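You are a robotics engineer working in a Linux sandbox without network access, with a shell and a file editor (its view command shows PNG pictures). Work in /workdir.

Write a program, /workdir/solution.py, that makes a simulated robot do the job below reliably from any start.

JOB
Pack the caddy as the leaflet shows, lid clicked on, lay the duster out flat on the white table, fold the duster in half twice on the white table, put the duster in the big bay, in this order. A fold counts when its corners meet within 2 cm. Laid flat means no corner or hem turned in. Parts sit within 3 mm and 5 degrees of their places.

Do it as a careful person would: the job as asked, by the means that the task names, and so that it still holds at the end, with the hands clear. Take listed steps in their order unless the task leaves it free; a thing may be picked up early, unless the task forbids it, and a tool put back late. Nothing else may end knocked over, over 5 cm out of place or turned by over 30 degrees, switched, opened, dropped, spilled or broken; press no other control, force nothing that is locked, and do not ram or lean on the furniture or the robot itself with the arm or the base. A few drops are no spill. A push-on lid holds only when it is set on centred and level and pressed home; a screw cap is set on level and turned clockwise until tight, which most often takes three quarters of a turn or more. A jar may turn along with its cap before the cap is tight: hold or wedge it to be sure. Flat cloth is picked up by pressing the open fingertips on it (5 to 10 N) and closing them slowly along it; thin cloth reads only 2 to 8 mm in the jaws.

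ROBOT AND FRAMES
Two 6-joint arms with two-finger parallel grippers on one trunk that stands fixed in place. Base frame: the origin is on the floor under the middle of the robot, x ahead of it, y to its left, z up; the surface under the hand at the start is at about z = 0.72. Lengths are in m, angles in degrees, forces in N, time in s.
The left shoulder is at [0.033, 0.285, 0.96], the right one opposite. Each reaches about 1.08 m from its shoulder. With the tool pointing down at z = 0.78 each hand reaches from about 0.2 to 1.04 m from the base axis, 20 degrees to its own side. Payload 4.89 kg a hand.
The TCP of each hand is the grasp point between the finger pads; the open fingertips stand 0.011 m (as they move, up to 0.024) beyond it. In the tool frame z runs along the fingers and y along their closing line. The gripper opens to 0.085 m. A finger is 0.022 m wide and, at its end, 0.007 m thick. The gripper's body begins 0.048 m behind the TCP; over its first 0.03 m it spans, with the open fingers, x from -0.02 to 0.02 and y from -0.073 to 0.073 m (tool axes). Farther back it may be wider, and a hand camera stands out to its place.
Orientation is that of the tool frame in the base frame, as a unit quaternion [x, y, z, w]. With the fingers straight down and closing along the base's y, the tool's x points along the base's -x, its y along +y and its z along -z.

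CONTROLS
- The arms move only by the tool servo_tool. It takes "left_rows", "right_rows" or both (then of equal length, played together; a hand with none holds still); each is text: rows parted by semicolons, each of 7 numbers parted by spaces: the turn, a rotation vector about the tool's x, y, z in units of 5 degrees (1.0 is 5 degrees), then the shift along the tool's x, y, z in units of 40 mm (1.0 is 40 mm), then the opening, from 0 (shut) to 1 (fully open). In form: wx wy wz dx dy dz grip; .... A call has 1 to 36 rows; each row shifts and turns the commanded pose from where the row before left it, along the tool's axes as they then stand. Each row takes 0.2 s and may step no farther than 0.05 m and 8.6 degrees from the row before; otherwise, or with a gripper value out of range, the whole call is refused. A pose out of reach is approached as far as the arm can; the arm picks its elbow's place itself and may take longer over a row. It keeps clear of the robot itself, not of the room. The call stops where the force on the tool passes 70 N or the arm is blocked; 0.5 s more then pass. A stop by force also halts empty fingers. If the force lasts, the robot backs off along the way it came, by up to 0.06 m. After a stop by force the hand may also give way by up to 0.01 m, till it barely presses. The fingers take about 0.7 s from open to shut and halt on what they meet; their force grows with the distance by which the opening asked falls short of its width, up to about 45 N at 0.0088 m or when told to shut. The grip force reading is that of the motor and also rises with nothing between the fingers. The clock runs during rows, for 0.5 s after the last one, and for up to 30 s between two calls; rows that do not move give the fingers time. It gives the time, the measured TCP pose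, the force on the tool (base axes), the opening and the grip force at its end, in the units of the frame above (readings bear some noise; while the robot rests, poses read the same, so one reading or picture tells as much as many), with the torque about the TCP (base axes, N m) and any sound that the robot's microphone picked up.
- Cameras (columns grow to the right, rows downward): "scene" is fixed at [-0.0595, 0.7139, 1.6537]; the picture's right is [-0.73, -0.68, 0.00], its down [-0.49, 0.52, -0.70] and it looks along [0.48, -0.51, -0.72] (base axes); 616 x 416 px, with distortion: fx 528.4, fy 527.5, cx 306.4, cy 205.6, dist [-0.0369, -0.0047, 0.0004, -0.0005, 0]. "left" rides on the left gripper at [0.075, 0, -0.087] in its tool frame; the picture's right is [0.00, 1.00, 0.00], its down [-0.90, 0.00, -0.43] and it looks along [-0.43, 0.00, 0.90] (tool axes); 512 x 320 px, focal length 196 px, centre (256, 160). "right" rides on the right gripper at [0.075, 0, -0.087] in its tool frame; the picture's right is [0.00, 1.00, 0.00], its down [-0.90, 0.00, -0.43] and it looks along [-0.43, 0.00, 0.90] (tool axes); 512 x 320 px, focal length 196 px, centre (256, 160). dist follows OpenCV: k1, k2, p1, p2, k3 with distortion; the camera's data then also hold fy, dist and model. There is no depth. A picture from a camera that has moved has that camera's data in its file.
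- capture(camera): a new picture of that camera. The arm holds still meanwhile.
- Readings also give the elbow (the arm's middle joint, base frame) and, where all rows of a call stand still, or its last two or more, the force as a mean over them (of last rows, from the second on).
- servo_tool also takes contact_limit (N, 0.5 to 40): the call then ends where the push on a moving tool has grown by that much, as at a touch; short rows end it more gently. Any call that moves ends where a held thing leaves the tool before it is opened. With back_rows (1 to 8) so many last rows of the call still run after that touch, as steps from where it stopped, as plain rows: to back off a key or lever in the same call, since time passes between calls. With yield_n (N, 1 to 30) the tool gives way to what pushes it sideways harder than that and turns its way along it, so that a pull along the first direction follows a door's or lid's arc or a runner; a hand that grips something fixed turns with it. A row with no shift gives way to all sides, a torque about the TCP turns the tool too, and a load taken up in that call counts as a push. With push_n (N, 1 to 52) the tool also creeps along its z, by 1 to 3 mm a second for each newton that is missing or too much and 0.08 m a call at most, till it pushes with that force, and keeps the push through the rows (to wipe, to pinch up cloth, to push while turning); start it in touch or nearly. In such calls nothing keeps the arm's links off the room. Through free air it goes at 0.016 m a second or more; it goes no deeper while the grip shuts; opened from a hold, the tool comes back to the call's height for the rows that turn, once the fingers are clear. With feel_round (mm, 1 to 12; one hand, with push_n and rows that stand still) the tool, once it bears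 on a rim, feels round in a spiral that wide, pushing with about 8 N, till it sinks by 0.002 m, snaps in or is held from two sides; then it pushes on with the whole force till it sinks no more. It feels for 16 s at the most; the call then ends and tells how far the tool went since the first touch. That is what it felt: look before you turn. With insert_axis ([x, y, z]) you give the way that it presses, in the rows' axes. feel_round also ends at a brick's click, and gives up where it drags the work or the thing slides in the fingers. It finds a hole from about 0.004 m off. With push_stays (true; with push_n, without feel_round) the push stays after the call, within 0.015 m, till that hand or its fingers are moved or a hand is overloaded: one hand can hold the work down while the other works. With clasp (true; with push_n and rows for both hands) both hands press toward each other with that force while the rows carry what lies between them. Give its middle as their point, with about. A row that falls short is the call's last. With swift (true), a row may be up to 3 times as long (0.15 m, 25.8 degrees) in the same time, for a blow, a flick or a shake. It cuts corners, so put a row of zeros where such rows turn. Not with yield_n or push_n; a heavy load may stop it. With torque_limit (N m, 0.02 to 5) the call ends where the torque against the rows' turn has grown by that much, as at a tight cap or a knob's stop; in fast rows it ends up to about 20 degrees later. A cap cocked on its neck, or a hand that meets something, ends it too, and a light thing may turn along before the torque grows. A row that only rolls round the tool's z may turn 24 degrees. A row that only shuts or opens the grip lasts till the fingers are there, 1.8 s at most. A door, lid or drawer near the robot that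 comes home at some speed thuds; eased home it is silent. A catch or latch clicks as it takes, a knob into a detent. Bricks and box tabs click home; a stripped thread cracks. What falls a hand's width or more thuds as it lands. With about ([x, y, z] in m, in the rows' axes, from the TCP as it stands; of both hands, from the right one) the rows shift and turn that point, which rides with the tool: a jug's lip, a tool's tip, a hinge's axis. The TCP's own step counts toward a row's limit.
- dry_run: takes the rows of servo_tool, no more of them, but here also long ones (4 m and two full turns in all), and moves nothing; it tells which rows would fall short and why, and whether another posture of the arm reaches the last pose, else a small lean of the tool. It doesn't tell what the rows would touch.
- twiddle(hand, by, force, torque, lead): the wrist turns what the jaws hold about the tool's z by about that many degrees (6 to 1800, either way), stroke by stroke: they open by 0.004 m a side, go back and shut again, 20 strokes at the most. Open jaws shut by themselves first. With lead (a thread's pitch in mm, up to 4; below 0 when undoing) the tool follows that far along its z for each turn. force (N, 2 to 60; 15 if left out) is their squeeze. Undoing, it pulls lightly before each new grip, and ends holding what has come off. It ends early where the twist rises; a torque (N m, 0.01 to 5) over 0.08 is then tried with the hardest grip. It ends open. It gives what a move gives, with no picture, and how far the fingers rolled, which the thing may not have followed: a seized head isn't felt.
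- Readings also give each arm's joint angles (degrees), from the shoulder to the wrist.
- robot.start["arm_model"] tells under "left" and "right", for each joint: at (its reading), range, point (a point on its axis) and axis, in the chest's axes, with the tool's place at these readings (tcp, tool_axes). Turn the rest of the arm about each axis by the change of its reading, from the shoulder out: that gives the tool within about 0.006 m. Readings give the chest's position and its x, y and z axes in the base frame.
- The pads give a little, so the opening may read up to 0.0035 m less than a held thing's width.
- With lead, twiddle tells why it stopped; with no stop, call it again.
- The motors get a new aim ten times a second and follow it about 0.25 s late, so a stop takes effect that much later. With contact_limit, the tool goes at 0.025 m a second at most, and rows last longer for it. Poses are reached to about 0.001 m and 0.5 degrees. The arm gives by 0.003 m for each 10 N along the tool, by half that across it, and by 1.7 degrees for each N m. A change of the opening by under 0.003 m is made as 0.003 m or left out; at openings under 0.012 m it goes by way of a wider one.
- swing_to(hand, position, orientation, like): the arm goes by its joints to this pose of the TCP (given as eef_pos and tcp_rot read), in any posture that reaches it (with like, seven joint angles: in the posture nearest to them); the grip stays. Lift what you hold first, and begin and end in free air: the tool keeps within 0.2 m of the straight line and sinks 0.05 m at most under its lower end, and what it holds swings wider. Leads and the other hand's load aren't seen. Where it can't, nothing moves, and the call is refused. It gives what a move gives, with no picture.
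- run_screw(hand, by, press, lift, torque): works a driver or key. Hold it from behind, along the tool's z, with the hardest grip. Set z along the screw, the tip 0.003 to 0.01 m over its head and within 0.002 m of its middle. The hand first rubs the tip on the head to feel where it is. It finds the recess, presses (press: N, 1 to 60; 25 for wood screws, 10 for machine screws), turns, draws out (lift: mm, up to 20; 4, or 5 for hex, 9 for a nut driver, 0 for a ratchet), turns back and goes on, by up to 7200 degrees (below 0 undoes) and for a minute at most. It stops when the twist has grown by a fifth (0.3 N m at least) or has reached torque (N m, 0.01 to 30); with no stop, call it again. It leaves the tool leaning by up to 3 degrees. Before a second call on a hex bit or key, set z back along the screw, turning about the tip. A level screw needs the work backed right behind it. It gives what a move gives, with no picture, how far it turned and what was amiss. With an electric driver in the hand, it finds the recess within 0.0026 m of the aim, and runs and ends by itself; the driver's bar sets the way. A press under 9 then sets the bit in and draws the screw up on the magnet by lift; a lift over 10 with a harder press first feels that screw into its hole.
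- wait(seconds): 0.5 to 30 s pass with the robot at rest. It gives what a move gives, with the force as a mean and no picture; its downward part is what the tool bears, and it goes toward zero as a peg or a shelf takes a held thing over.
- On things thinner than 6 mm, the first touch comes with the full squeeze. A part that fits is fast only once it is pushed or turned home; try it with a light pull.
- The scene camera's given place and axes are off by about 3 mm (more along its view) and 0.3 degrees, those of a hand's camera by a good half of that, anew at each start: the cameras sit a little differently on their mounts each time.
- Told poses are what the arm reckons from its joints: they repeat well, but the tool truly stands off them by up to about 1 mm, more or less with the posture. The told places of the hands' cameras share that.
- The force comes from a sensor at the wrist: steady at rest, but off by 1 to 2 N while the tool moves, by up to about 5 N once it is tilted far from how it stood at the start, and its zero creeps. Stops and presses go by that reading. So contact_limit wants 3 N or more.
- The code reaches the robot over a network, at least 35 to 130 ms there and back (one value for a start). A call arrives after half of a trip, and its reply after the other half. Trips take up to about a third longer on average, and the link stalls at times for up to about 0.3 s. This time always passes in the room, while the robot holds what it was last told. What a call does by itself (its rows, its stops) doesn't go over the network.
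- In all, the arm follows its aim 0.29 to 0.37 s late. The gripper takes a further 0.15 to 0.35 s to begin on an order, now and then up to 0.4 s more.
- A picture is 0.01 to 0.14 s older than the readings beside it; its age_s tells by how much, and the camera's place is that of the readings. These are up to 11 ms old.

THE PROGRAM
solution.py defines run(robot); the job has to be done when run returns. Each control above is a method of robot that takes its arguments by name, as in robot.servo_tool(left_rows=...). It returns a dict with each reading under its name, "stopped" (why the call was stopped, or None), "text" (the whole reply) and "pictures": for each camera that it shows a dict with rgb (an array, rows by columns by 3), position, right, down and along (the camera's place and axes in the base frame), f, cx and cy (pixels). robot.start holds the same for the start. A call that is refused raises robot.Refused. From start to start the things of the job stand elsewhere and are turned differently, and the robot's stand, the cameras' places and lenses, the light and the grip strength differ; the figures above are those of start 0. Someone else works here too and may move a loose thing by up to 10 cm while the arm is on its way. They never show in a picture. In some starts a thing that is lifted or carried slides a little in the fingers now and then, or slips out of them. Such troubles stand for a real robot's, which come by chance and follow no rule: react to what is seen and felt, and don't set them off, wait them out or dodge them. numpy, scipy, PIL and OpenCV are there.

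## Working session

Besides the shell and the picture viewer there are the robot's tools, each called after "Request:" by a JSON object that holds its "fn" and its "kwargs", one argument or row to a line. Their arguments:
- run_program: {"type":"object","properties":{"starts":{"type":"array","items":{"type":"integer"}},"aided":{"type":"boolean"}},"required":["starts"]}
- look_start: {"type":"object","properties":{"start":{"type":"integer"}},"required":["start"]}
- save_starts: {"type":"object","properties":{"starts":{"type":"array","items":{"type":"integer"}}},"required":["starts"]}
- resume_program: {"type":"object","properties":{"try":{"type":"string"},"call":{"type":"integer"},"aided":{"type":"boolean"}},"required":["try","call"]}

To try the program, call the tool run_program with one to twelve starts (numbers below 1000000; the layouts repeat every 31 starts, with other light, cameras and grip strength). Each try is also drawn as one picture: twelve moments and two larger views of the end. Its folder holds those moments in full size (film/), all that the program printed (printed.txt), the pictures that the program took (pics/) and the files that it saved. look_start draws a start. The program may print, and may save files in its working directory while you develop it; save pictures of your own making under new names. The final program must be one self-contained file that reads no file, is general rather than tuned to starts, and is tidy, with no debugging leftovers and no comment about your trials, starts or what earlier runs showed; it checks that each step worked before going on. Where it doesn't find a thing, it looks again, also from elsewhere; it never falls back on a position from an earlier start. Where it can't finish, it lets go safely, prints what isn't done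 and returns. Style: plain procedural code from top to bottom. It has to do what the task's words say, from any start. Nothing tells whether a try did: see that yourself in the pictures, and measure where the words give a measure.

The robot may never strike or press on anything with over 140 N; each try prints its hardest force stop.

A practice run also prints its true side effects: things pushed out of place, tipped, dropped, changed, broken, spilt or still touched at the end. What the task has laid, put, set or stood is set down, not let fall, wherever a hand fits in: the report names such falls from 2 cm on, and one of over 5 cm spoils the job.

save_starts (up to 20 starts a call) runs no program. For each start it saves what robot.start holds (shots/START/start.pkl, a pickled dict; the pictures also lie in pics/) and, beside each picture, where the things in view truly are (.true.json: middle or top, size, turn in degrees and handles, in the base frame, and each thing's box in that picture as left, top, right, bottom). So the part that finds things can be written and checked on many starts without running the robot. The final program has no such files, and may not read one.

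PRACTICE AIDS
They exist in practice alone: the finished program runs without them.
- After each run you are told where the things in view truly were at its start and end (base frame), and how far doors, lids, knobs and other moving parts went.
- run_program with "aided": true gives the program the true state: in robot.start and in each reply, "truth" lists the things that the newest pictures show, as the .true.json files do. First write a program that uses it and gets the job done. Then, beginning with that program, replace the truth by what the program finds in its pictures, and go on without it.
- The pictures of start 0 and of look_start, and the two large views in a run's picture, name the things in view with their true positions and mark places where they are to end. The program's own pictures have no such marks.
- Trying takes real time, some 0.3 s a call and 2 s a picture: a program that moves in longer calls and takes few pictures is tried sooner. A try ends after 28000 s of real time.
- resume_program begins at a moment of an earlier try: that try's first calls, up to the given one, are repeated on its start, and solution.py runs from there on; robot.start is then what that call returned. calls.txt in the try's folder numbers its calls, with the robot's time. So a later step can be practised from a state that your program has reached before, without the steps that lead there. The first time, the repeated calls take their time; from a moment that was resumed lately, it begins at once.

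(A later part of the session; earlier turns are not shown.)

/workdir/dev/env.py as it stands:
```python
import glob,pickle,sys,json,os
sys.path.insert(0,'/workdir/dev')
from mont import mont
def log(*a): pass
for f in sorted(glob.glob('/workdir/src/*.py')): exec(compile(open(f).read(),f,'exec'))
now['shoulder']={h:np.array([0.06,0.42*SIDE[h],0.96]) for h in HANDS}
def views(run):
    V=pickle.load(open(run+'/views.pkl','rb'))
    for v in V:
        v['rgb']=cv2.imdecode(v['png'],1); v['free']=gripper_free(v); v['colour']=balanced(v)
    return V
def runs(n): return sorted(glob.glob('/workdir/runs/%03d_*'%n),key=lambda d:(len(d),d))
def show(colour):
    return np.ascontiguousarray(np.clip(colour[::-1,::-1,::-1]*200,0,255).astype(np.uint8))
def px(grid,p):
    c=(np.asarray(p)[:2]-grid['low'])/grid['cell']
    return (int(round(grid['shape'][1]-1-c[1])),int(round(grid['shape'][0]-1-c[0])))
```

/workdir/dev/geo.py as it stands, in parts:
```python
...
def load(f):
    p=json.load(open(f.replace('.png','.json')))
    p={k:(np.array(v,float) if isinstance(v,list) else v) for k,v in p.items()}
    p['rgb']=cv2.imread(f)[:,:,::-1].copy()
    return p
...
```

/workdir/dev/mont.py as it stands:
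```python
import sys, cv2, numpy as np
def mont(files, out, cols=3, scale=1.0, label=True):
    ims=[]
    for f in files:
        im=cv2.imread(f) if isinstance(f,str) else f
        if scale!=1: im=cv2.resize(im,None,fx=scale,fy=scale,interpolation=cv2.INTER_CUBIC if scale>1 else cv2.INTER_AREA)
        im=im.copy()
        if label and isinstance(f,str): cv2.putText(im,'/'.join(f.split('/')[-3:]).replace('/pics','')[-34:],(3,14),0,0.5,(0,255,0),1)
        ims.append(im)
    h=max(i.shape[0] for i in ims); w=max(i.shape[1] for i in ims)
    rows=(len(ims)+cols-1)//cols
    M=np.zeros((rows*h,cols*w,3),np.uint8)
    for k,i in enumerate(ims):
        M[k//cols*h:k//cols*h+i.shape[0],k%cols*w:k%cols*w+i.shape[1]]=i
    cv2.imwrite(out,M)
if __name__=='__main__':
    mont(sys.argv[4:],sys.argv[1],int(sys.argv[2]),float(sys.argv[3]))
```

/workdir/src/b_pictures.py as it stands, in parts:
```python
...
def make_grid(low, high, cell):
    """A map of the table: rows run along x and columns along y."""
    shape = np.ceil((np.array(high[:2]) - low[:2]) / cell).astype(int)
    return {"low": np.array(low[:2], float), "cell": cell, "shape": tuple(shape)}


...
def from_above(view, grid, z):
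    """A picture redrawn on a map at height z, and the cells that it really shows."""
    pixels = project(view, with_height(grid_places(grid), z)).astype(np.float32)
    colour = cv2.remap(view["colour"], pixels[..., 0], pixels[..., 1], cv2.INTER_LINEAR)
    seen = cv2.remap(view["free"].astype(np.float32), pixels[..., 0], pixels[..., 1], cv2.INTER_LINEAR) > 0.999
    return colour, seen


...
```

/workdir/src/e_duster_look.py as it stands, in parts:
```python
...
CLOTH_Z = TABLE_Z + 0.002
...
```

View /workdir/start0/pics/000_scene.png

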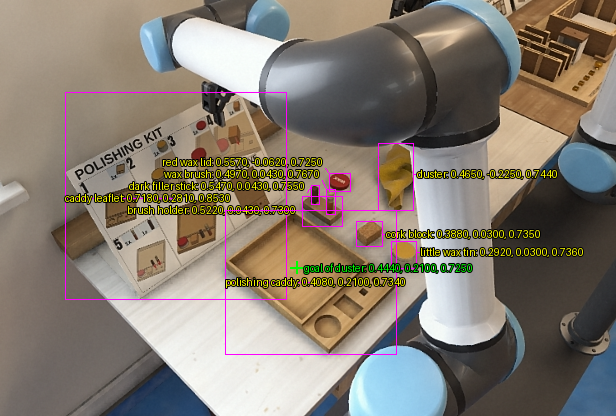

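View /workdir/view/b.png

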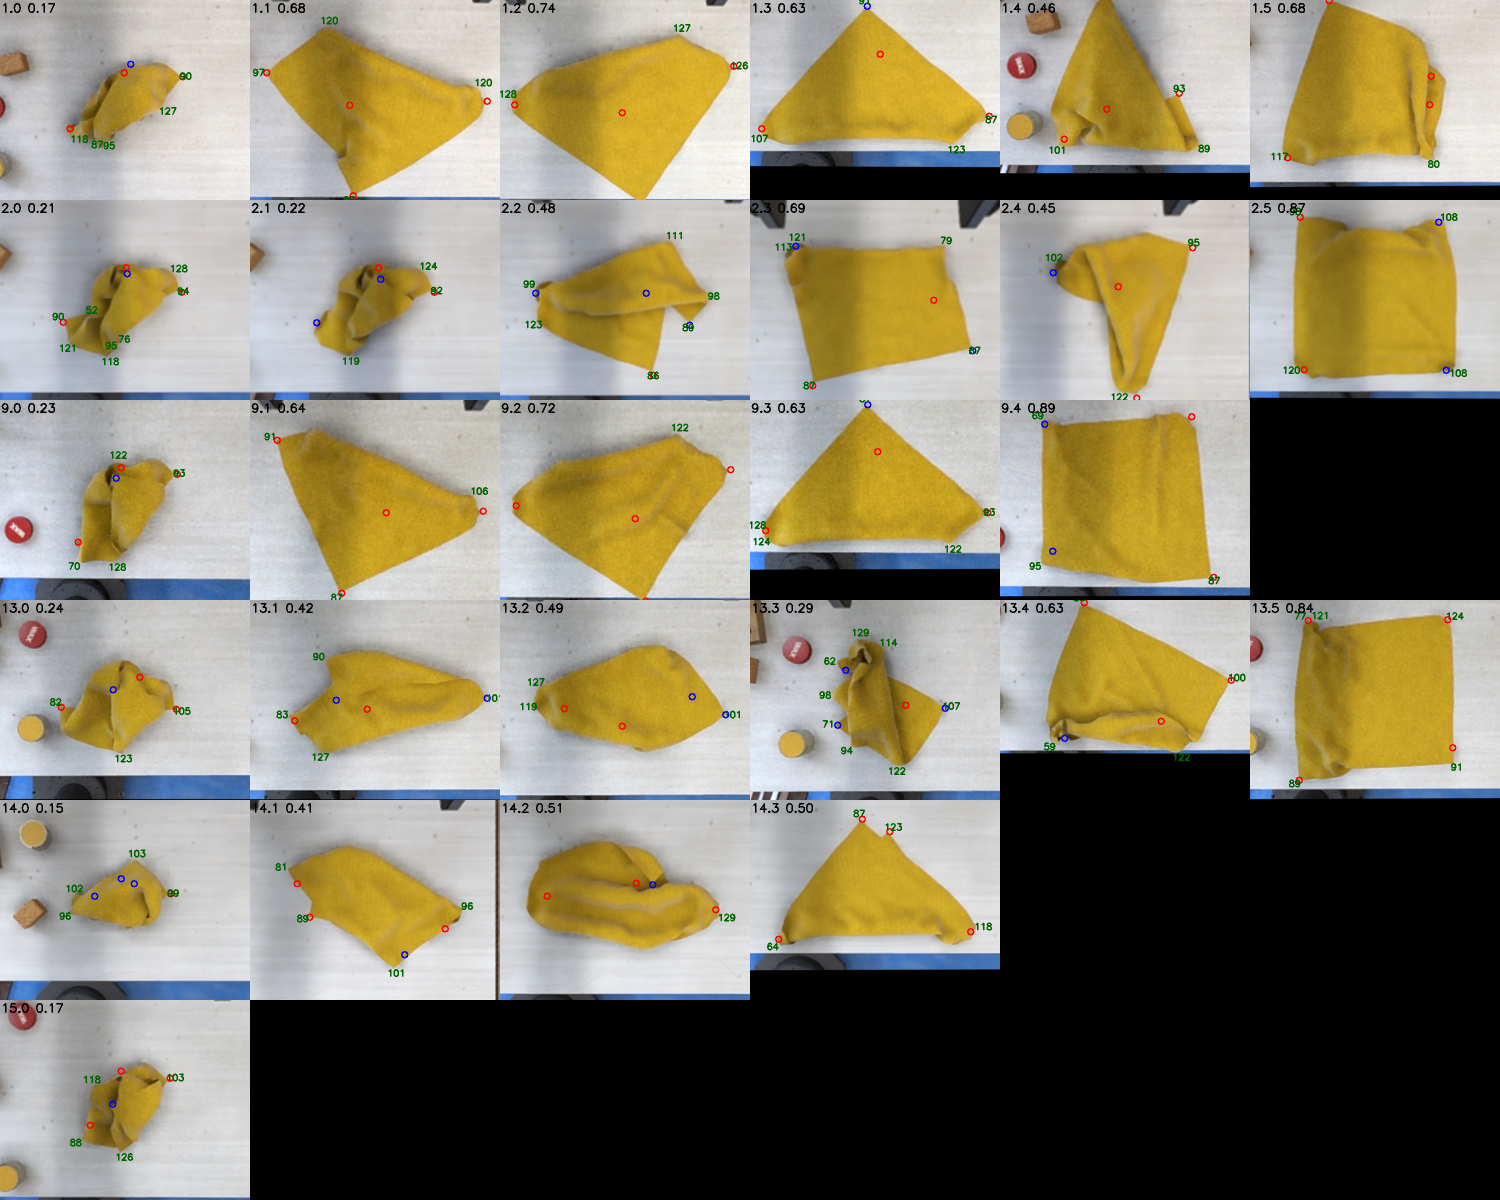

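View /workdir/view/a.png

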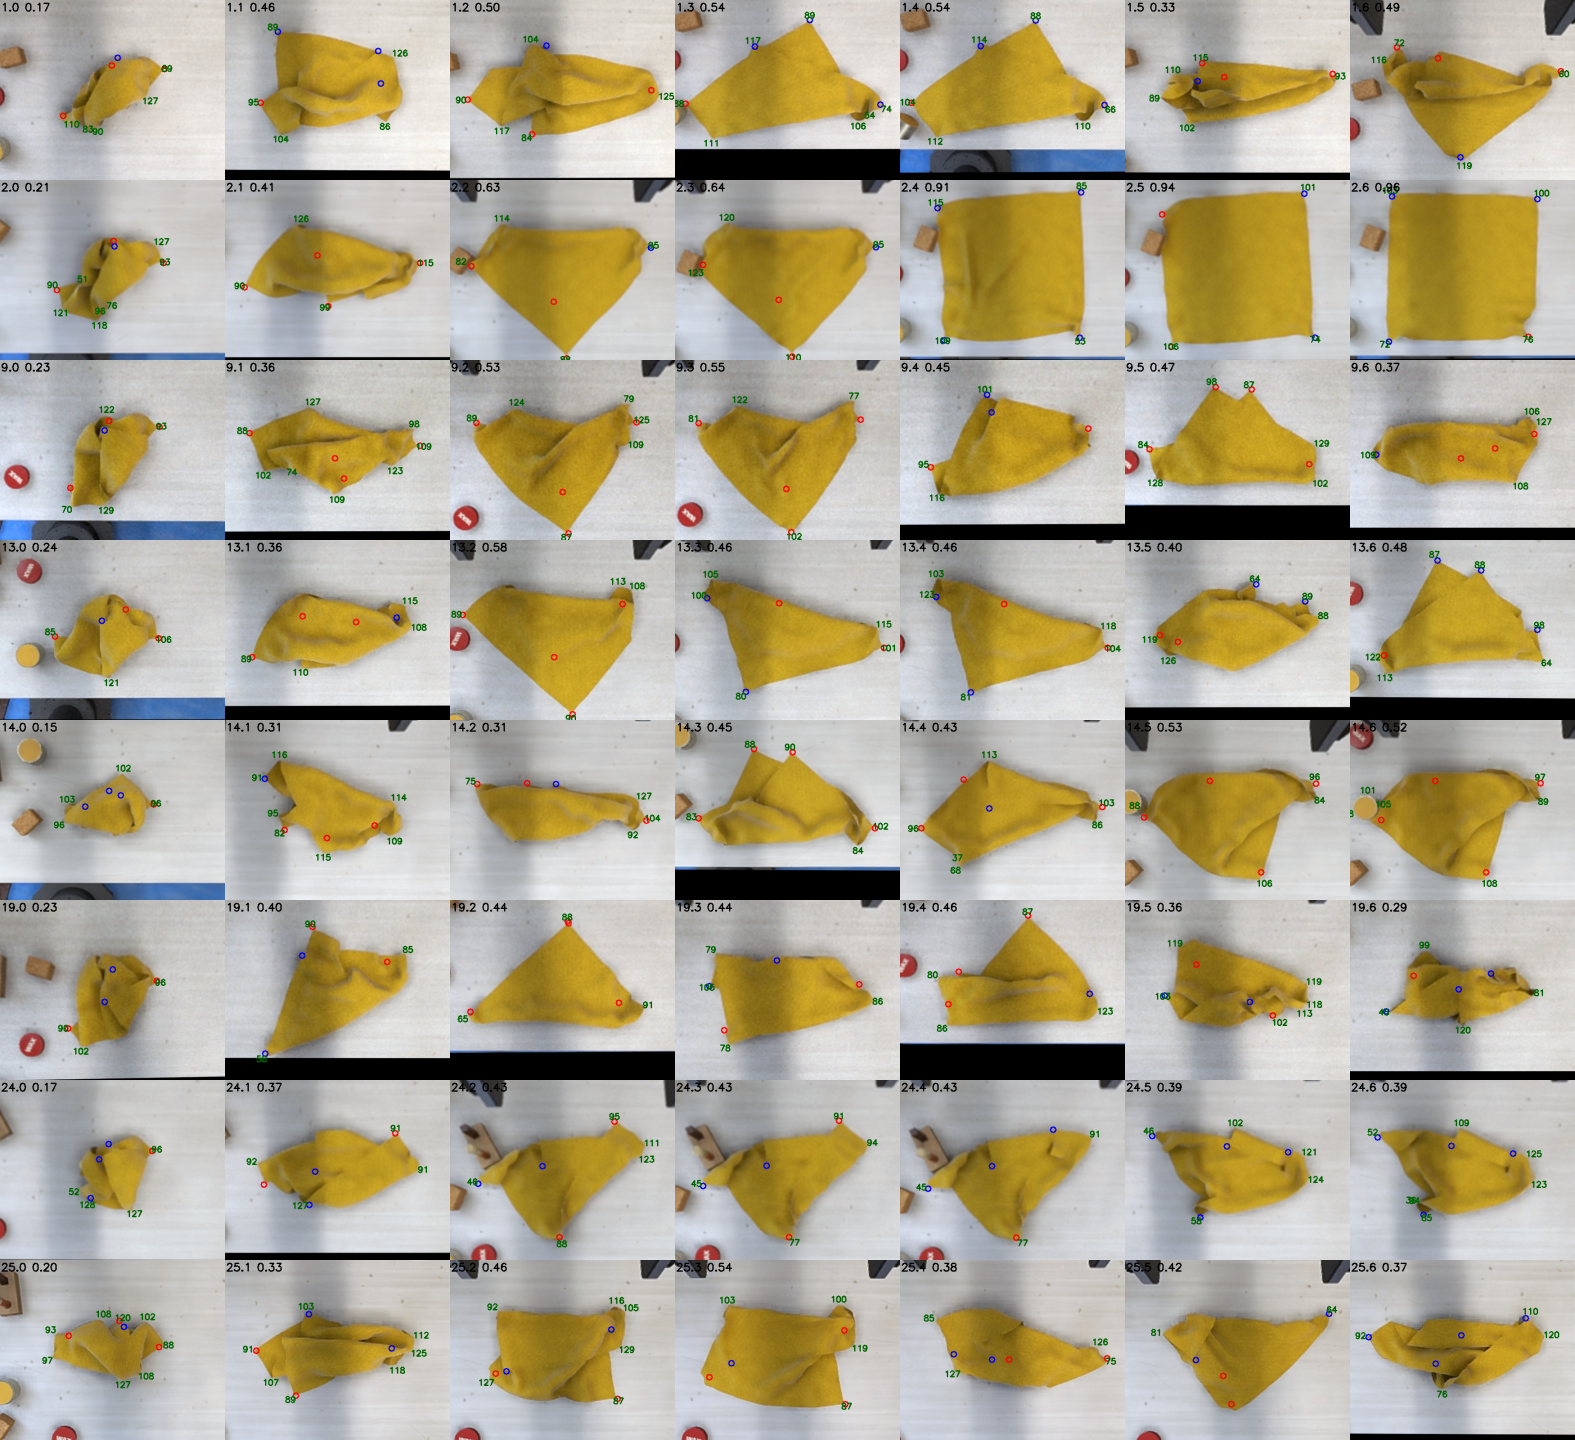

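```bash
cd /workdir && grep -h PINCH runs/010_*/log.txt | awk '{print $3,$4,($6>0.001?"ok":"miss")}' | sort | uniq -c; sed -n 1,60p runs/010_start2/log.txt | cut -c1-220; tail -5 runs/010_start2/log.txt | cut -c1-250; ls runs/010_start2 runs/010_start2/pics | head -40
```

```text
      5 0.034 4 miss
     19 0.034 4 ok
      1 0.04 4 miss
      8 0.04 4 ok
     14 0.044 4 ok
      1 0.044 8 miss
     10 0.044 8 ok
      2 0.05 4 miss
      9 0.05 4 ok
      7 0.05 8 ok
      2 0.06 4 ok
      1 0.06 8 ok
PARAMS 4 0.034
#1 2.4 look_at_duster<lay_out_flat   L8[0.4499 0.4501 1.0801|-0.1 0.0 0.0] F[-0.1, 0.1, -0.4] w0.0851 R8[0.6084 -0.2381 1.0815|0.0 -9.9 0.1] F[-0.2, 1.5, -1.0] w0.0851
#2 capture 0 right look_at_duster<lay_out_flat [[0.614, -0.241, 0.722], [0.565, -0.352, 0.721], [0.602, -0.243, 0.773], [0.505, -0.115, 0.721]] 0.21 0.783
SHEET 0.0213 [0.2446, 0.1577, 0.1739, 0.0818] [0.0092, 0.0285, 0.0102, 0.0098] [0.0089, 0.0089, 0.0176, 0.0076]
CHOICE [] [] False
#3 4.9 hover<take_grips   R8[0.5811 -0.3175 0.8200|-21.9 -0.0 -0.2] F[0.6, 0.2, -0.8] w0.0400
#4 6.5 pinch<take_grips   R4[0.5827 -0.3180 0.7518|-21.9 0.1 -0.1] F[-0.5, 1.2, 0.7] w0.0400
#5 14.7 pinch<take_grips<drag_out<lay_out_flat {'push_n': 8}  R8[0.5823 -0.3178 0.7469|-22.4 0.1 0.3] F[-1.5, 1.0, 9.5] w0.0029
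#6 15.8 pinch<take_grips<drag_out   R2[0.5820 -0.3178 0.7492|-22.4 0.1 0.3] F[0.2, 1.1, -0.7] w0.0029
PINCH right 0.04 4 8 0.0029
#7 19.7 drag_out<lay_out_flat   R15[0.5905 0.0251 1.1531|-0.1 -0.1 -0.3] F[0.2, 0.6, -0.8] w0.0029
#8 24.6 drag_out<lay_out_flat   R21[0.5913 -0.4247 0.7484|-0.1 -0.1 0.5] F[0.6, 0.7, 1.0] w0.0032
#9 26.8 spread<drag_out<lay_out_flat {'push_n': 4}  R7[0.5917 -0.4509 0.7464|0.0 -0.2 0.5] F[0.3, 1.3, -0.9] w0.0528
#10 27.7 spread<drag_out<lay_out_flat   R1[0.5913 -0.4506 0.7763|0.0 -0.1 0.5] F[0.3, 1.2, -1.0] w0.0528
#11 30.9 look_at_duster<lay_out_flat   L12[0.4501 0.4501 1.0801|-0.1 0.0 0.0] F[-0.5, 0.6, -0.1] w0.0851 R12[0.6475 -0.2540 1.0803|0.0 -10.0 -0.5] F[0.0, 1.1, -1.5] w0.0851
#12 capture 1 right look_at_duster<lay_out_flat [[0.615, -0.226, 0.721], [0.598, -0.454, 0.721], [0.502, -0.25, 0.721], [0.544, -0.064, 0.722]] 0.41 0.762
SHEET 0.0415 [0.1509, 0.362, 0.1636, 0.354] [0.0608, 0.0207, 0.0607, 0.0141] [0.0425, 0.0182, 0.0477, 0.0361]
CHOICE [np.float64(7.2), np.float64(7.6), np.float64(12.0), np.float64(14.8)] [] True
#13 35.7 hover<take_grips   L18[0.6011 -0.1267 0.8202|-38.9 0.1 -0.1] F[-0.5, 0.8, -0.4] w0.0336 R18[0.5953 -0.4210 0.8198|3.6 -0.1 0.3] F[0.1, 0.5, -0.3] w0.0344
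#14 37.2 pinch<take_grips   L4[0.5986 -0.1265 0.7505|-39.4 -0.1 -0.1] F[0.0, 0.3, 0.5] w0.0336
#15 40.8 pinch<take_grips<lay_as_planned<lay_out_flat {'push_n': 8}  L8[0.5984 -0.1279 0.7450|-39.3 0.4 -0.0] F[-2.0, 1.0, 10.0] w0.0024
#16 42.0 pinch<take_grips<lay_as_planned   L2[0.5987 -0.1276 0.7475|-39.2 0.3 0.1] F[0.1, 0.4, 2.5] w0.0019
PINCH left 0.034 4 8 0.0019
#17 43.5 pinch<take_grips   R4[0.5951 -0.4218 0.7502|3.6 0.2 0.2] F[0.2, 1.0, -1.0] w0.0344
#18 47.3 pinch<take_grips<lay_as_planned<lay_out_flat {'push_n': 8}  R8[0.5959 -0.4218 0.7454|3.6 0.0 -0.6] F[0.9, 0.0, 7.9] w0.0024
#19 48.4 pinch<take_grips<lay_as_planned   R2[0.5955 -0.4220 0.7473|3.6 0.0 -0.6] F[0.1, 0.5, -1.2] w0.0019
PINCH right 0.034 4 8 0.0019
#20 51.8 through<lay_by_two   L13[0.3897 -0.0689 0.9828|-38.7 -0.2 0.2] F[0.1, 0.3, 0.1] w0.0019 R13[0.3900 -0.3596 0.9846|4.1 -0.2 0.2] F[0.7, 0.6, -1.9] w0.0019
#21 55.6 through<lay_by_two   L15[0.6706 -0.0651 0.7514|-38.4 0.1 0.1] F[-0.9, 0.5, 0.5] w0.0019 R15[0.6703 -0.3606 0.7516|4.1 0.2 0.0] F[-0.1, 0.8, -0.8] w0.0024
#22 57.7 spread<lay_as_planned<lay_out_flat {'push_n': 4}  L7[0.6851 -0.0474 0.7466|-38.4 0.1 -0.0] F[-0.5, 0.3, -0.8] w0.0461
#23 58.7 spread<lay_as_planned<lay_out_flat   L1[0.6849 -0.0474 0.7771|-38.4 0.2 -0.1] F[0.3, 0.4, -0.5] w0.0461
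#24 60.9 spread<lay_as_planned<lay_out_flat {'push_n': 4}  R7[0.6722 -0.3840 0.7457|4.0 0.1 0.1] F[0.1, 0.8, -1.0] w0.0464
#25 61.8 spread<lay_as_planned<lay_out_flat   R1[0.6718 -0.3839 0.7752|4.0 0.1 0.0] F[0.8, 1.0, -1.1] w0.0464
#26 66.4 look_at_duster<lay_out_flat   L19[0.4504 0.4497 1.0802|0.0 -0.1 0.0] F[-0.3, -0.1, 0.2] w0.0851 R19[0.6186 -0.1956 1.0815|0.0 -10.0 0.2] F[0.1, 1.0, -1.3] w0.0851
#27 capture 2 right look_at_duster<lay_out_flat [[0.546, -0.188, 0.721], [0.666, -0.404, 0.724], [0.42, -0.217, 0.721], [0.625, -0.005, 0.721]] 0.63 0.746
SHEET 0.0674 [0.3035, 0.3123, 0.3047, 0.2928] [0.0014, 0.0281, 0.1589, 0.0053] [0.0095, 0.1276, 0.1215, 0.0018]
CHOICE [np.float64(1.4), np.float64(3.0), np.float64(6.2), np.float64(12.0)] [np.float64(1.8), np.float64(3.4)] False
#28 70.6 hover<take_grips   L16[0.6323 -0.0261 0.8199|2.1 -0.1 0.2] F[-0.4, 0.3, 0.2] w0.0344 R16[0.4578 -0.2165 0.8205|-87.6 0.0 -0.2] F[0.3, 1.1, -0.3] w0.0344
#29 72.4 pinch<take_grips   L4[0.6333 -0.0249 0.7709|2.5 0.1 1.3] F[-9.0, 6.5, 35.7] w0.0376
#30 74.3 pinch<take_grips   L2[0.6354 -0.0276 0.7439|1.7 0.6 -1.0] F[-0.8, 3.0, 29.0] w0.0403
#31 95.8 pinch<take_grips<lay_as_planned<lay_out_flat {'push_n': 8}  L8[0.6310 -0.0264 0.7452|2.2 -0.2 -0.8] F[0.0, 0.8, 6.7] w0.0339
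#32 97.0 pinch<take_grips<lay_as_planned   L2[0.6299 -0.0259 0.7479|2.2 -0.7 -0.6] F[-0.2, 0.9, -0.9] w0.0344
PINCH left 0.034 4 8 0.0344
#33 98.5 pinch<take_grips   R4[0.4566 -0.2149 0.7501|-88.1 -0.1 -0.1] F[0.5, 0.7, -0.7] w0.0344
#34 101.9 pinch<take_grips<lay_as_planned<lay_out_flat {'push_n': 8}  R8[0.4579 -0.2149 0.7452|-87.7 -0.1 0.1] F[0.3, 0.6, 3.3] w0.0008
#35 103.1 pinch<take_grips<lay_as_planned   R2[0.4575 -0.2149 0.7476|-87.7 -0.2 -0.0] F[-0.2, -0.1, -0.6] w0.0008
PINCH right 0.034 4 8 0.0008
TROUBLE the pinch caught nothing
#36 104.0 drop_everything<lay_out_flat   L1[0.6300 -0.0259 0.7480|2.2 -0.7 -0.6] F[-0.2, 0.8, -0.8] w0.0352 R1[0.4575 -0.2149 0.7478|-87.7 -0.2 -0.0] F[-0.3, -0.1, -0.7] w0.0008
#37 106.6 set_jaws<drop_everything<lay_out_flat   L2[0.6304 -0.0266 0.7500|2.3 -0.3 -0.5] F[-1.0, 1.6, 4.4] w0.0541 R2[0.4574 -0.2148 0.7479|-87.7 -0.2 -0.0] F[-0.3, 0.1, -0.9] w0.0499
#38 108.2 drop_everything<lay_out_flat   L4[0.6303 -0.0268 0.8584|2.2 -0.4 -0.6] F[-0.9, 0.9, 0.5] w0.0504 R4[0.4571 -0.2146 0.8601|-87.7 -0.2 -0.0] F[-0.2, 0.7, -1.6] w0.0499
#39 112.2 look_at_duster<lay_out_flat   L16[0.4496 0.4499 1.0812|0.1 -0.2 0.1] F[-0.5, -0.3, 0.5] w0.0851 R16[0.6316 -0.1995 1.0819|0.0 -9.8 -0.2] F[0.1, 1.2, -1.2] w0.0851
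#40 capture 3 right look_at_duster<lay_out_flat [[0.546, -0.188, 0.721], [0.663, -0.404, 0.724], [0.42, -0.218, 0.721], [0.624, -0.02, 0.721]] 0.64 0.746
SHEET 0.0683 [0.3079, 0.2899, 0.2885, 0.3167] [0.0104, 0.0262, 0.1318, 0.0346] [0.0102, 0.1038, 0.1002, 0.0019]
CHOICE [np.float64(3.0), np.float64(5.2), np.float64(17.8)] [np.float64(3.5)] False
#41 117.2 hover<take_grips   L20[0.4618 -0.2133 0.8183|97.3 0.2 0.1] F[-0.8, 0.2, 0.4] w0.0445 R20[0.6622 -0.3658 0.8181|7.5 -0.1 0.2] F[0.2, 0.9, -1.1] w0.0435
#42 118.7 pinch<take_grips   L4[0.4624 -0.2129 0.7491|97.3 0.0 -0.2] F[0.1, 0.5, -0.3] w0.0445
#43 127.1 pinch<take_grips<lay_as_planned<lay_out_flat {'push_n': 8}  L8[0.4628 -0.2140 0.7450|97.5 -0.1 -0.2] F[0.1, -1.0, 6.4] w0.0019
#44 128.2 pinch<take_grips<lay_as_planned   L2[0.4627 -0.2138 0.7477|97.5 -0.2 -0.2] F[-0.7, 0.4, -0.4] w0.0019
PINCH left 0.044 4 8 0.0019
    sheet = lay_out_flat(robot); meet('flat')
  File "solution.py", line 722, in lay_out_flat
    raise Trouble("the duster would not lie flat")
<run_path>.Trouble: the duster would not lie flat

runs/010_start2:
calls.txt
film
film.png
log.txt
pics
printed.txt
solution.py
views.pkl

runs/010_start2/pics:
000_left.json
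000_left.png
000_right.json
000_right.png
000_scene.json
000_scene.png
002_right.json
002_right.png
016_right.json
016_right.png
036_right.json
036_right.png
053_right.json
053_right.png
075_right.json
075_right.png
090_right.json
090_right.png
110_right.json
110_right.png
```

```bash
cd /workdir && cat > dev/t.py <<'E'
from env import *
ims=[]
V=views('/workdir/runs/010_start2')
for i in (4,5,6):
    v=V[i]; t=v['truth']['duster']; print(t['own_corners'],t['lies_open'],t['top_z'])
    c=np.array(t['centre'][:2]); g=make_grid(c-0.18,c+0.18,0.0007)
    im=show(from_above(v,g,CLOTH_Z)[0])
    for k in t['own_corners']: cv2.circle(im,px(g,k),3,(0,0,255),1)
    ims.append(im)
mont(ims,'/workdir/view/a.png',3,1.0)
E
python3 dev/t.py
```

```text
[[0.73, -0.333, 0.727], [0.407, -0.33, 0.735], [0.401, -0.029, 0.724], [0.695, -0.014, 0.724]] 0.91 0.738
[[0.736, -0.325, 0.727], [0.416, -0.349, 0.723], [0.396, -0.03, 0.721], [0.69, -0.009, 0.721]] 0.94 0.748
[[0.713, -0.356, 0.726], [0.407, -0.336, 0.722], [0.396, -0.026, 0.732], [0.719, -0.033, 0.727]] 0.96 0.737
```

View /workdir/view/a.png

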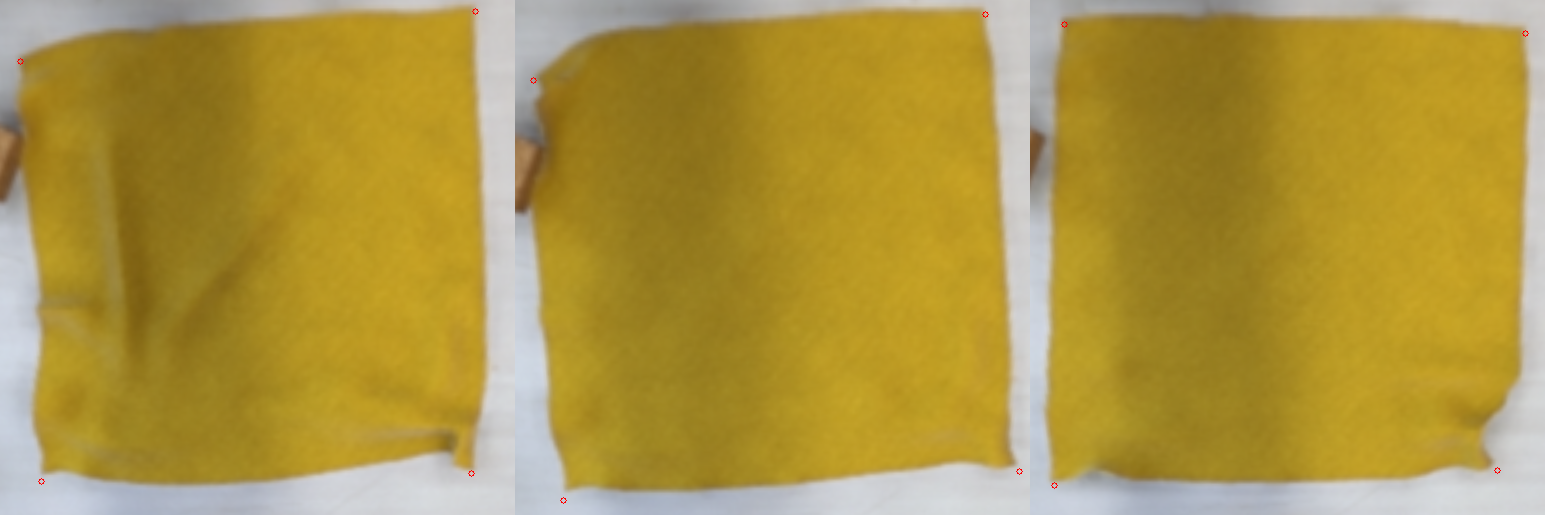

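```bash
cd /workdir && cat > dev/t.py <<'E'
import glob,pickle,numpy as np,collections
D=collections.defaultdict(list);G=collections.defaultdict(list)
for f in glob.glob('/workdir/runs/*/views.pkl'):
    s=f.split('start')[1].split('/')[0]
    try: V=pickle.load(open(f,'rb'))
    except Exception: continue
    for v in V:
        t=v.get('truth',{}).get('duster')
        if t:
            K=np.array(t['own_corners']); D[s]+=[round(float(np.linalg.norm(K[i]-K[i-1])),3) for i in range(4)]; G[s]+=[round(float(np.linalg.norm(K[i]-K[i-2])),3) for i in range(2)]
for s in sorted(D,key=int): print(s,sorted(set(D[s]))[-6:],sorted(set(G[s]))[-3:])
E
python3 dev/t.py; grep -h SPAN runs/010_*/log.txt | tr '\n' ' '; cat runs/010_start2/printed.txt | tail -20 | cut -c1-400
```

```text
1 [0.325, 0.326, 0.328, 0.329, 0.331, 0.333] [0.44, 0.445, 0.456]
2 [0.31, 0.319, 0.32, 0.321, 0.323, 0.328] [0.448, 0.45, 0.458]
9 [0.322, 0.323, 0.324, 0.326, 0.327, 0.332] [0.436, 0.445, 0.456]
13 [0.302, 0.314, 0.32, 0.322, 0.329, 0.332] [0.398, 0.409, 0.437]
14 [0.287, 0.292, 0.309, 0.313, 0.314, 0.321] [0.389, 0.393, 0.405]
15 [0.084, 0.099, 0.125, 0.138] [0.089, 0.186]
19 [0.265, 0.294, 0.295, 0.296, 0.301, 0.317] [0.331, 0.333, 0.339]
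24 [0.241, 0.243, 0.249, 0.254, 0.282, 0.284] [0.313, 0.333, 0.335]
25 [0.256, 0.261, 0.273, 0.277, 0.296, 0.308] [0.318, 0.341, 0.352]
32 [0.252, 0.253, 0.254, 0.255, 0.266, 0.267] [0.392, 0.394, 0.397]
40 [0.326, 0.327, 0.329, 0.33, 0.332, 0.336] [0.444, 0.445, 0.446]
63 [0.27, 0.272, 0.276, 0.277, 0.278, 0.281] [0.417, 0.418, 0.424]
SPAN 0.2605 SPAN 0.2602 SPAN 0.2647 <run_path>.Trouble: the duster would not lie flat
```

```bash
cd /workdir; ls runs/00[1-6]*/pics | head -70; cat dev/mont.py; python3 - <<'E'
import json,glob
import numpy as np
for s in range(31):
    T={}
    for f in glob.glob(f'/workdir/shots/{s}/pics/*.true.json'):
        for t in json.load(open(f))['things']: T[t['name']]=t
    o=[]
    for n in ('polishing caddy','little wax tin','red wax lid','cork block','brush holder','duster'):
        t=T.get(n); o.append('%s %.2f %.2f %s'%(n.split()[-1][:3],t['centre'][0],t['centre'][1],t.get('yaw','') if n in('cork block','brush holder','polishing caddy') else '') if t else '-')
    print(s,' | '.join(o))
E
```

```text
runs/003_start0/pics:
000_left.json
000_left.png
000_right.json
000_right.png
000_scene.json
000_scene.png
003_left.json
003_left.png

runs/004_start0/pics:
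000_left.json
000_left.png
000_right.json
000_right.png
000_scene.json
000_scene.png
003_left.json
003_left.png
006_left.json
006_left.png
008_left.json
008_left.png
010_left.json
010_left.png
012_left.json
012_left.png
015_left.json
015_left.png
018_left.json
018_left.png
020_left.json
020_left.png
025_left.json
025_left.png
030_left.json
030_left.png
034_left.json
034_left.png
039_left.json
039_left.png
044_right.json
044_right.png
045_scene.json
045_scene.png

runs/005_start2/pics:
000_left.json
000_left.png
000_right.json
000_right.png
000_scene.json
000_scene.png
002_right.json
002_right.png
007_right.json
007_right.png
011_right.json
011_right.png
012_left.json
012_left.png
013_scene.json
013_scene.png
015_left.json
015_left.png
021_scene.json
021_scene.png
026_right.json
026_right.png
027_scene.json
import sys, cv2, numpy as np
def mont(files, out, cols=3, scale=1.0, label=True):
    ims=[]
    for f in files:
        im=cv2.imread(f) if isinstance(f,str) else f
        if scale!=1: im=cv2.resize(im,None,fx=scale,fy=scale,interpolation=cv2.INTER_CUBIC if scale>1 else cv2.INTER_AREA)
        im=im.copy()
        if label and isinstance(f,str): cv2.putText(im,'/'.join(f.split('/')[-3:]).replace('/pics','')[-34:],(3,14),0,0.5,(0,255,0),1)
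        ims.append(im)
    h=max(i.shape[0] for i in ims); w=max(i.shape[1] for i in ims)
    rows=(len(ims)+cols-1)//cols
    M=np.zeros((rows*h,cols*w,3),np.uint8)
    for k,i in enumerate(ims):
        M[k//cols*h:k//cols*h+i.shape[0],k%cols*w:k%cols*w+i.shape[1]]=i
    cv2.imwrite(out,M)
if __name__=='__main__':
    mont(sys.argv[4:],sys.argv[1],int(sys.argv[2]),float(sys.argv[3]))
0 cad 0.41 0.21 -90.0 | tin 0.29 0.03  | lid 0.56 -0.06  | blo 0.39 0.03 -6.0 | hol 0.52 0.04 -90.0 | dus 0.47 -0.23 
1 cad 0.56 0.26 -90.0 | tin 0.44 0.02  | lid 0.56 0.03  | blo 0.64 -0.02 15.0 | hol 0.73 0.10 -88.0 | dus 0.57 -0.23 
2 cad 0.56 0.26 -90.0 | tin 0.42 0.07  | lid 0.55 0.09  | blo 0.63 0.01 -127.0 | hol 0.67 0.11 -95.0 | dus 0.55 -0.24 
3 cad 0.71 0.41 -90.0 | tin 0.57 0.24  | lid 0.68 0.17  | blo 0.65 0.25 77.0 | hol 0.86 0.18 -56.0 | dus 0.68 -0.05 
4 cad 0.71 0.36 -90.0 | tin 0.75 0.18  | lid 0.59 0.18  | blo 0.77 0.09 -96.0 | hol 0.86 0.18 -95.0 | dus 0.67 -0.08 
5 cad 0.66 0.26 -90.0 | tin 0.57 0.10  | lid 0.57 -0.01  | blo 0.67 0.08 73.0 | hol 0.76 0.07 -57.0 | dus 0.65 -0.20 
6 cad 0.71 0.31 -90.0 | tin 0.73 0.09  | lid 0.92 0.01  | blo 0.65 0.15 -141.0 | hol 0.85 0.12 -80.0 | dus 0.75 -0.14 
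7 cad 0.76 0.31 -90.0 | tin 0.73 0.10  | lid 0.86 0.05  | blo 0.64 0.09 65.0 | - | dus 0.76 -0.15 
8 cad 0.66 0.36 -90.0 | tin 0.55 0.10  | lid 0.60 0.20  | blo 0.71 0.11 80.0 | hol 0.74 0.19 -89.0 | dus 0.64 -0.11 
9 cad 0.56 0.26 -90.0 | tin 0.49 0.10  | lid 0.46 -0.01  | blo 0.57 0.11 -82.0 | hol 0.70 0.10 -72.0 | dus 0.52 -0.21 
10 cad 0.56 0.26 -90.0 | tin 0.54 0.06  | lid 0.41 0.02  | blo 0.80 -0.04 148.0 | hol 0.72 0.09 -89.0 | dus 0.57 -0.20 
11 cad 0.56 0.26 -90.0 | tin 0.62 0.01  | lid 0.45 0.07  | blo 0.82 0.01 74.0 | hol 0.70 0.11 -82.0 | dus 0.59 -0.19 
12 cad 0.66 0.41 -90.0 | tin 0.56 0.24  | lid 0.64 0.25  | blo 0.58 0.16 16.0 | - | dus 0.75 -0.01 
13 cad 0.51 0.21 -90.0 | tin 0.41 -0.06  | lid 0.59 -0.05  | blo 0.55 0.05 82.0 | hol 0.65 0.04 -82.0 | dus 0.46 -0.23 
14 cad 0.61 0.21 -90.0 | tin 0.69 -0.04  | lid 0.84 -0.04  | blo 0.54 -0.03 42.0 | hol 0.68 0.06 -82.0 | dus 0.57 -0.21 
15 cad 0.61 0.26 -90.0 | tin 0.46 0.01  | lid 0.77 -0.01  | blo 0.63 0.06 -75.0 | hol 0.73 0.11 -87.0 | dus 0.60 -0.21 
16 cad 0.71 0.26 -90.0 | tin 0.58 0.04  | lid 0.66 0.10  | blo 0.71 0.02 -122.0 | - | dus 0.72 -0.21 
17 cad 0.71 0.31 -90.0 | tin 0.62 0.10  | lid 0.80 0.04  | blo 0.98 0.08 51.0 | hol 0.75 0.16 -87.0 | dus 0.73 -0.17 
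18 cad 0.66 0.26 -90.0 | tin 0.77 -0.01  | lid 0.54 0.08  | blo 0.63 0.04 -10.0 | hol 0.75 0.10 -105.0 | dus 0.73 -0.17 
19 cad 0.76 0.31 -90.0 | tin 0.62 0.12  | lid 0.73 0.06  | blo 0.90 0.04 -17.0 | hol 0.88 0.14 -92.0 | dus 0.85 -0.12 
20 cad 0.71 0.36 -90.0 | tin 0.59 0.18  | lid 0.88 0.10  | blo 0.94 0.20 -178.0 | hol 0.77 0.19 -120.0 | dus 0.67 -0.04 
21 cad 0.71 0.31 -90.0 | tin 0.64 0.10  | lid 0.55 0.13  | blo 0.88 0.03 48.0 | hol 0.77 0.13 -88.0 | dus 0.76 -0.16 
22 cad 0.66 0.36 -90.0 | tin 0.55 0.10  | lid 0.53 0.19  | blo 0.64 0.13 8.0 | hol 0.78 0.14 -116.0 | dus 0.75 -0.07 
23 cad 0.71 0.31 -90.0 | tin 0.60 0.06  | lid 0.76 0.06  | blo 0.84 0.06 -152.0 | - | dus 0.74 -0.19 
24 cad 0.71 0.21 -90.0 | tin 0.57 0.05  | lid 0.58 -0.02  | blo 0.71 0.04 -112.0 | hol 0.82 -0.02 -61.0 | dus 0.71 -0.28 
25 cad 0.56 0.36 -90.0 | tin 0.52 0.16  | lid 0.41 0.04  | blo 0.44 0.17 -123.0 | hol 0.73 0.16 -83.0 | dus 0.60 -0.07 
26 cad 0.56 0.26 -90.0 | tin 0.51 0.00  | lid 0.61 0.01  | blo 0.58 0.08 101.0 | hol 0.70 0.09 -89.0 | dus 0.61 -0.23 
27 cad 0.61 0.21 -90.0 | tin 0.47 -0.01  | lid 0.56 -0.01  | blo 0.70 -0.05 -55.0 | hol 0.70 0.06 -98.0 | dus 0.64 -0.26 
28 cad 0.66 0.41 -90.0 | tin 0.57 0.20  | lid 0.87 0.10  | blo 0.79 0.16 65.0 | hol 0.69 0.20 -83.0 | dus 0.65 -0.05 
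29 cad 0.56 0.26 -90.0 | tin 0.42 0.00  | lid 0.48 0.10  | blo 0.57 0.09 103.0 | hol 0.69 0.02 -64.0 | dus 0.61 -0.21 
30 cad 0.71 0.26 -90.0 | tin 0.62 0.08  | lid 0.70 0.08  | blo 0.92 -0.04 -39.0 | - | dus 0.79 -0.15 
```

View /workdir/runs/004_start0/pics/020_left.png

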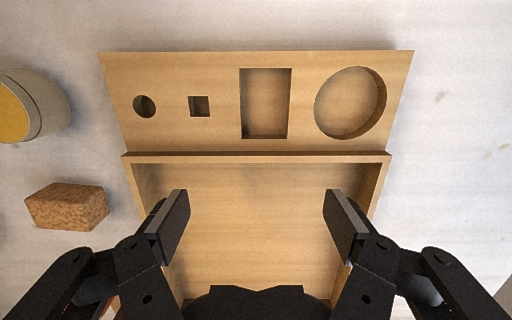

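```bash
cd /workdir && python3 dev/mont.py view/a.png 3 1.0 runs/004_start0/pics/0{03,06,08,10,12,15,18,25,30}_left.png
```

```text
(no output)
```

View /workdir/view/a.png

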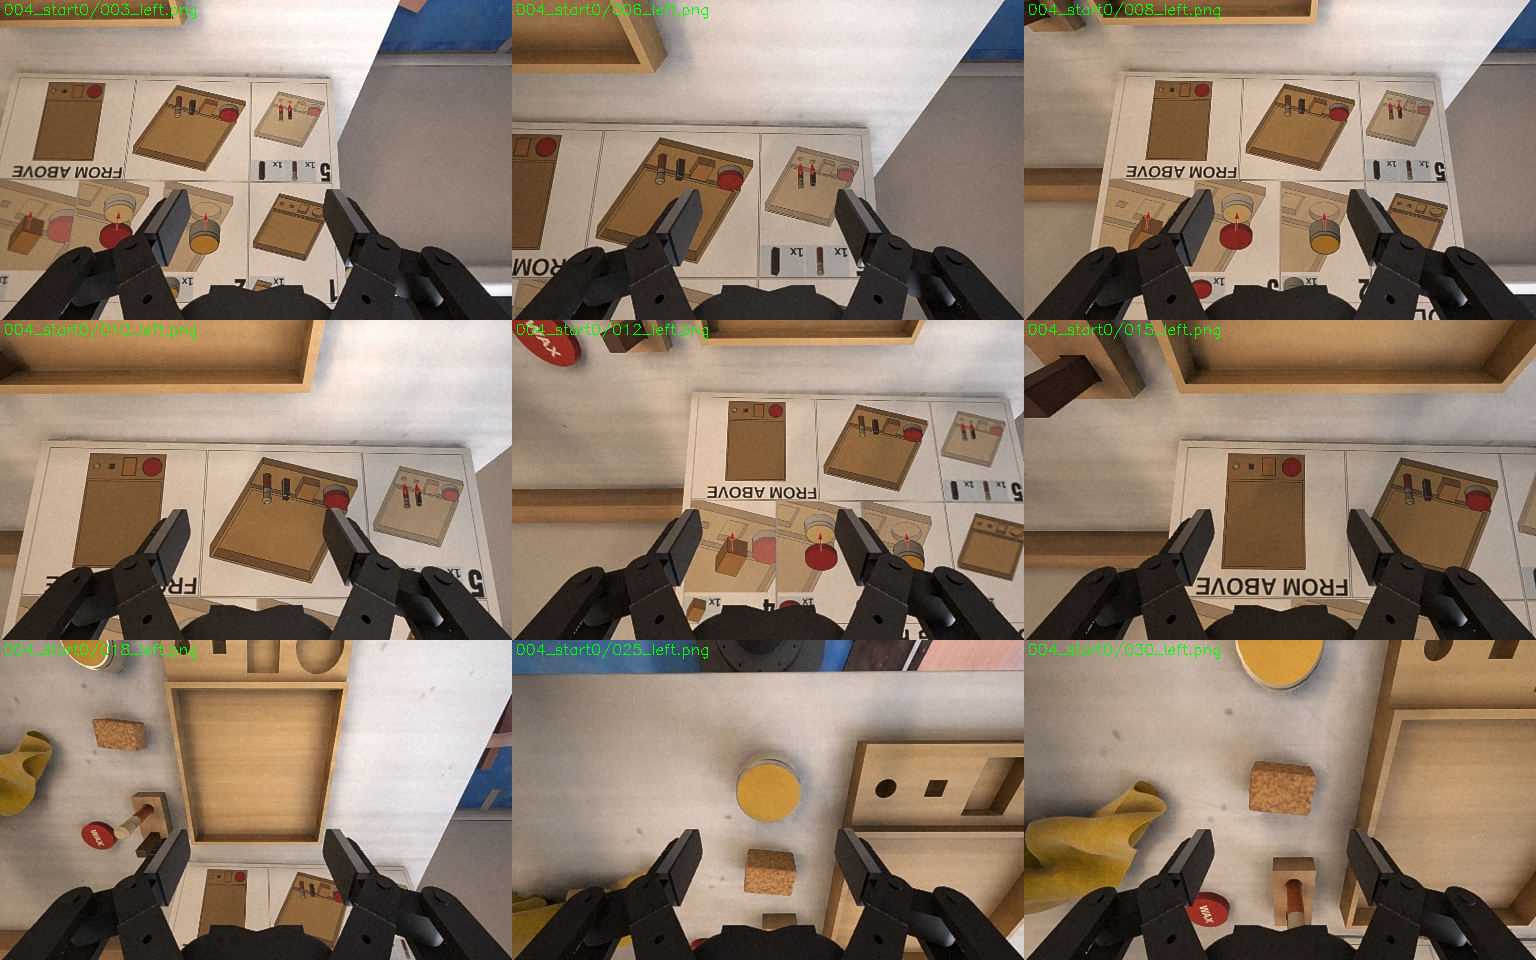

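```bash
cd /workdir && python3 - <<'E'
import json,glob
import numpy as np
L=[]
for s in range(34):
    T={}
    for f in glob.glob(f'/workdir/shots/{s}/pics/*.true.json'):
        for t in json.load(open(f))['things']: T[t['name']]=t
    l=T.get('caddy leaflet'); c=T['polishing caddy']
    if l: L.append([s,l['centre'][0]-c['centre'][0],l['centre'][1]-c['centre'][1],l['yaw'],*l['size']])
    if s in (17,20): print(s,l,c['centre'],T['cork block'])
    if s==3: print([ (t['name'],t.get('centre'),t.get('size')) for t in T.values()])
L=np.array(L); print(L.min(0),L.max(0))
E
cat > dev/t.py <<'E'
from env import *
import geo,inspect
print(inspect.getsource(geo))
E
python3 dev/t.py; cat runs/004_start0/pics/020_left.json
```

```text
[('little wax tin', [0.571, 0.244, 0.736], [0.052, 0.052, 0.033]), ('cork block', [0.653, 0.251, 0.735], [0.035, 0.05, 0.03]), ('dark filler stick', [0.884, 0.192, 0.755], [0.014, 0.014, 0.06]), ('wax brush', [0.843, 0.164, 0.767], [0.019, 0.019, 0.084]), ('red wax lid', [0.675, 0.168, 0.725], [0.054, 0.053, 0.011]), ('duster', [0.675, -0.049, 0.745], None), ('white table', None, [1.19, 0.608]), ('big bay', None, [0.198, 0.216]), ('polishing caddy', [0.708, 0.41, 0.734], [0.212, 0.302, 0.028]), ('brush holder', [0.864, 0.178, 0.73], [0.044, 0.09, 0.02])]
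17 {'name': 'caddy leaflet', 'centre': [1.022, 0.395, 0.853], 'size': [0.42, 0.193, 0.265], 'yaw': -91.0, 'tilt': 0, 'foot_top_z': [0.72, 0.985], 'box': [195, 209, 408, 320]} [0.708, 0.31, 0.734] {'name': 'cork block', 'centre': [0.98, 0.083, 0.735], 'size': [0.035, 0.05, 0.03], 'yaw': 51.0, 'tilt': 0, 'foot_top_z': [0.72, 0.75]}
20 None [0.708, 0.36, 0.734] {'name': 'cork block', 'centre': [0.943, 0.198, 0.735], 'size': [0.035, 0.05, 0.03], 'yaw': -178.0, 'tilt': 0, 'foot_top_z': [0.72, 0.75], 'box': [178, 259, 200, 277]}
[ 0.00e+00  2.69e-01 -7.00e-03 -9.50e+01  4.20e-01  1.93e-01  2.65e-01] [ 33.      0.322   0.099 -86.      0.42    0.193   0.265]
import numpy as np, cv2, json
def load(f):
    p=json.load(open(f.replace('.png','.json')))
    p={k:(np.array(v,float) if isinstance(v,list) else v) for k,v in p.items()}
    p['rgb']=cv2.imread(f)[:,:,::-1].copy()
    return p
def project(p,X):
    d=np.asarray(X,float)-p['position']
    z=d@p['along']; x=d@p['right']/z; y=d@p['down']/z
    if 'dist' in p:
        k1,k2,p1,p2,k3=p['dist']; r=x*x+y*y; s=1+k1*r+k2*r*r+k3*r**3
        x,y=x*s+2*p1*x*y+p2*(r+2*x*x),y*s+p1*(r+2*y*y)+2*p2*x*y
    return np.stack([p['f']*x+p['cx']-0.5,p.get('fy',p['f'])*y+p['cy']-0.5],-1)
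def ortho(p,c,z,half,res):
    n=int(2*half/res); a=(np.arange(n)+0.5)*res-half
    X=np.stack(np.broadcast_arrays(c[0]-a[:,None],c[1]-a[None,:],z),-1)
    uv=project(p,X).astype(np.float32)
    return cv2.remap(p['rgb'],uv[...,0],uv[...,1],cv2.INTER_CUBIC)
def grid(im,c,half,res,step=0.01):
    im=np.ascontiguousarray(im[:,:,::-1]); o=im.copy()
    for k in range(-int(half/step),int(half/step)+1):
        v=int(round((half-k*step)/res-0.5))
        cv2.line(o,(0,v),(im.shape[1],v),(255,0,0),1); cv2.line(o,(v,0),(v,im.shape[0]),(255,0,0),1)
    im=cv2.addWeighted(im,0.7,o,0.3,0)
    for k in range(-int(half/step),int(half/step)+1,2):
        v=int(round((half-k*step)/res-0.5))
        cv2.putText(im,'%d'%round((c[0]+k*step)*1000),(0,v),0,0.35,(0,0,0),1); cv2.putText(im,'%d'%round((c[1]+k*step)*1000),(v,10),0,0.35,(0,0,0),1)
    return im

{"position": [0.2665, 0.2108, 0.8837], "right": [0.0036, 1.0, -0.0033], "down": [0.9028, -0.0019, 0.43], "along": [0.43, -0.0044, -0.9028], "f": 195.7, "cx": 256.0, "cy": 160.0, "age_s": 0.099}
```

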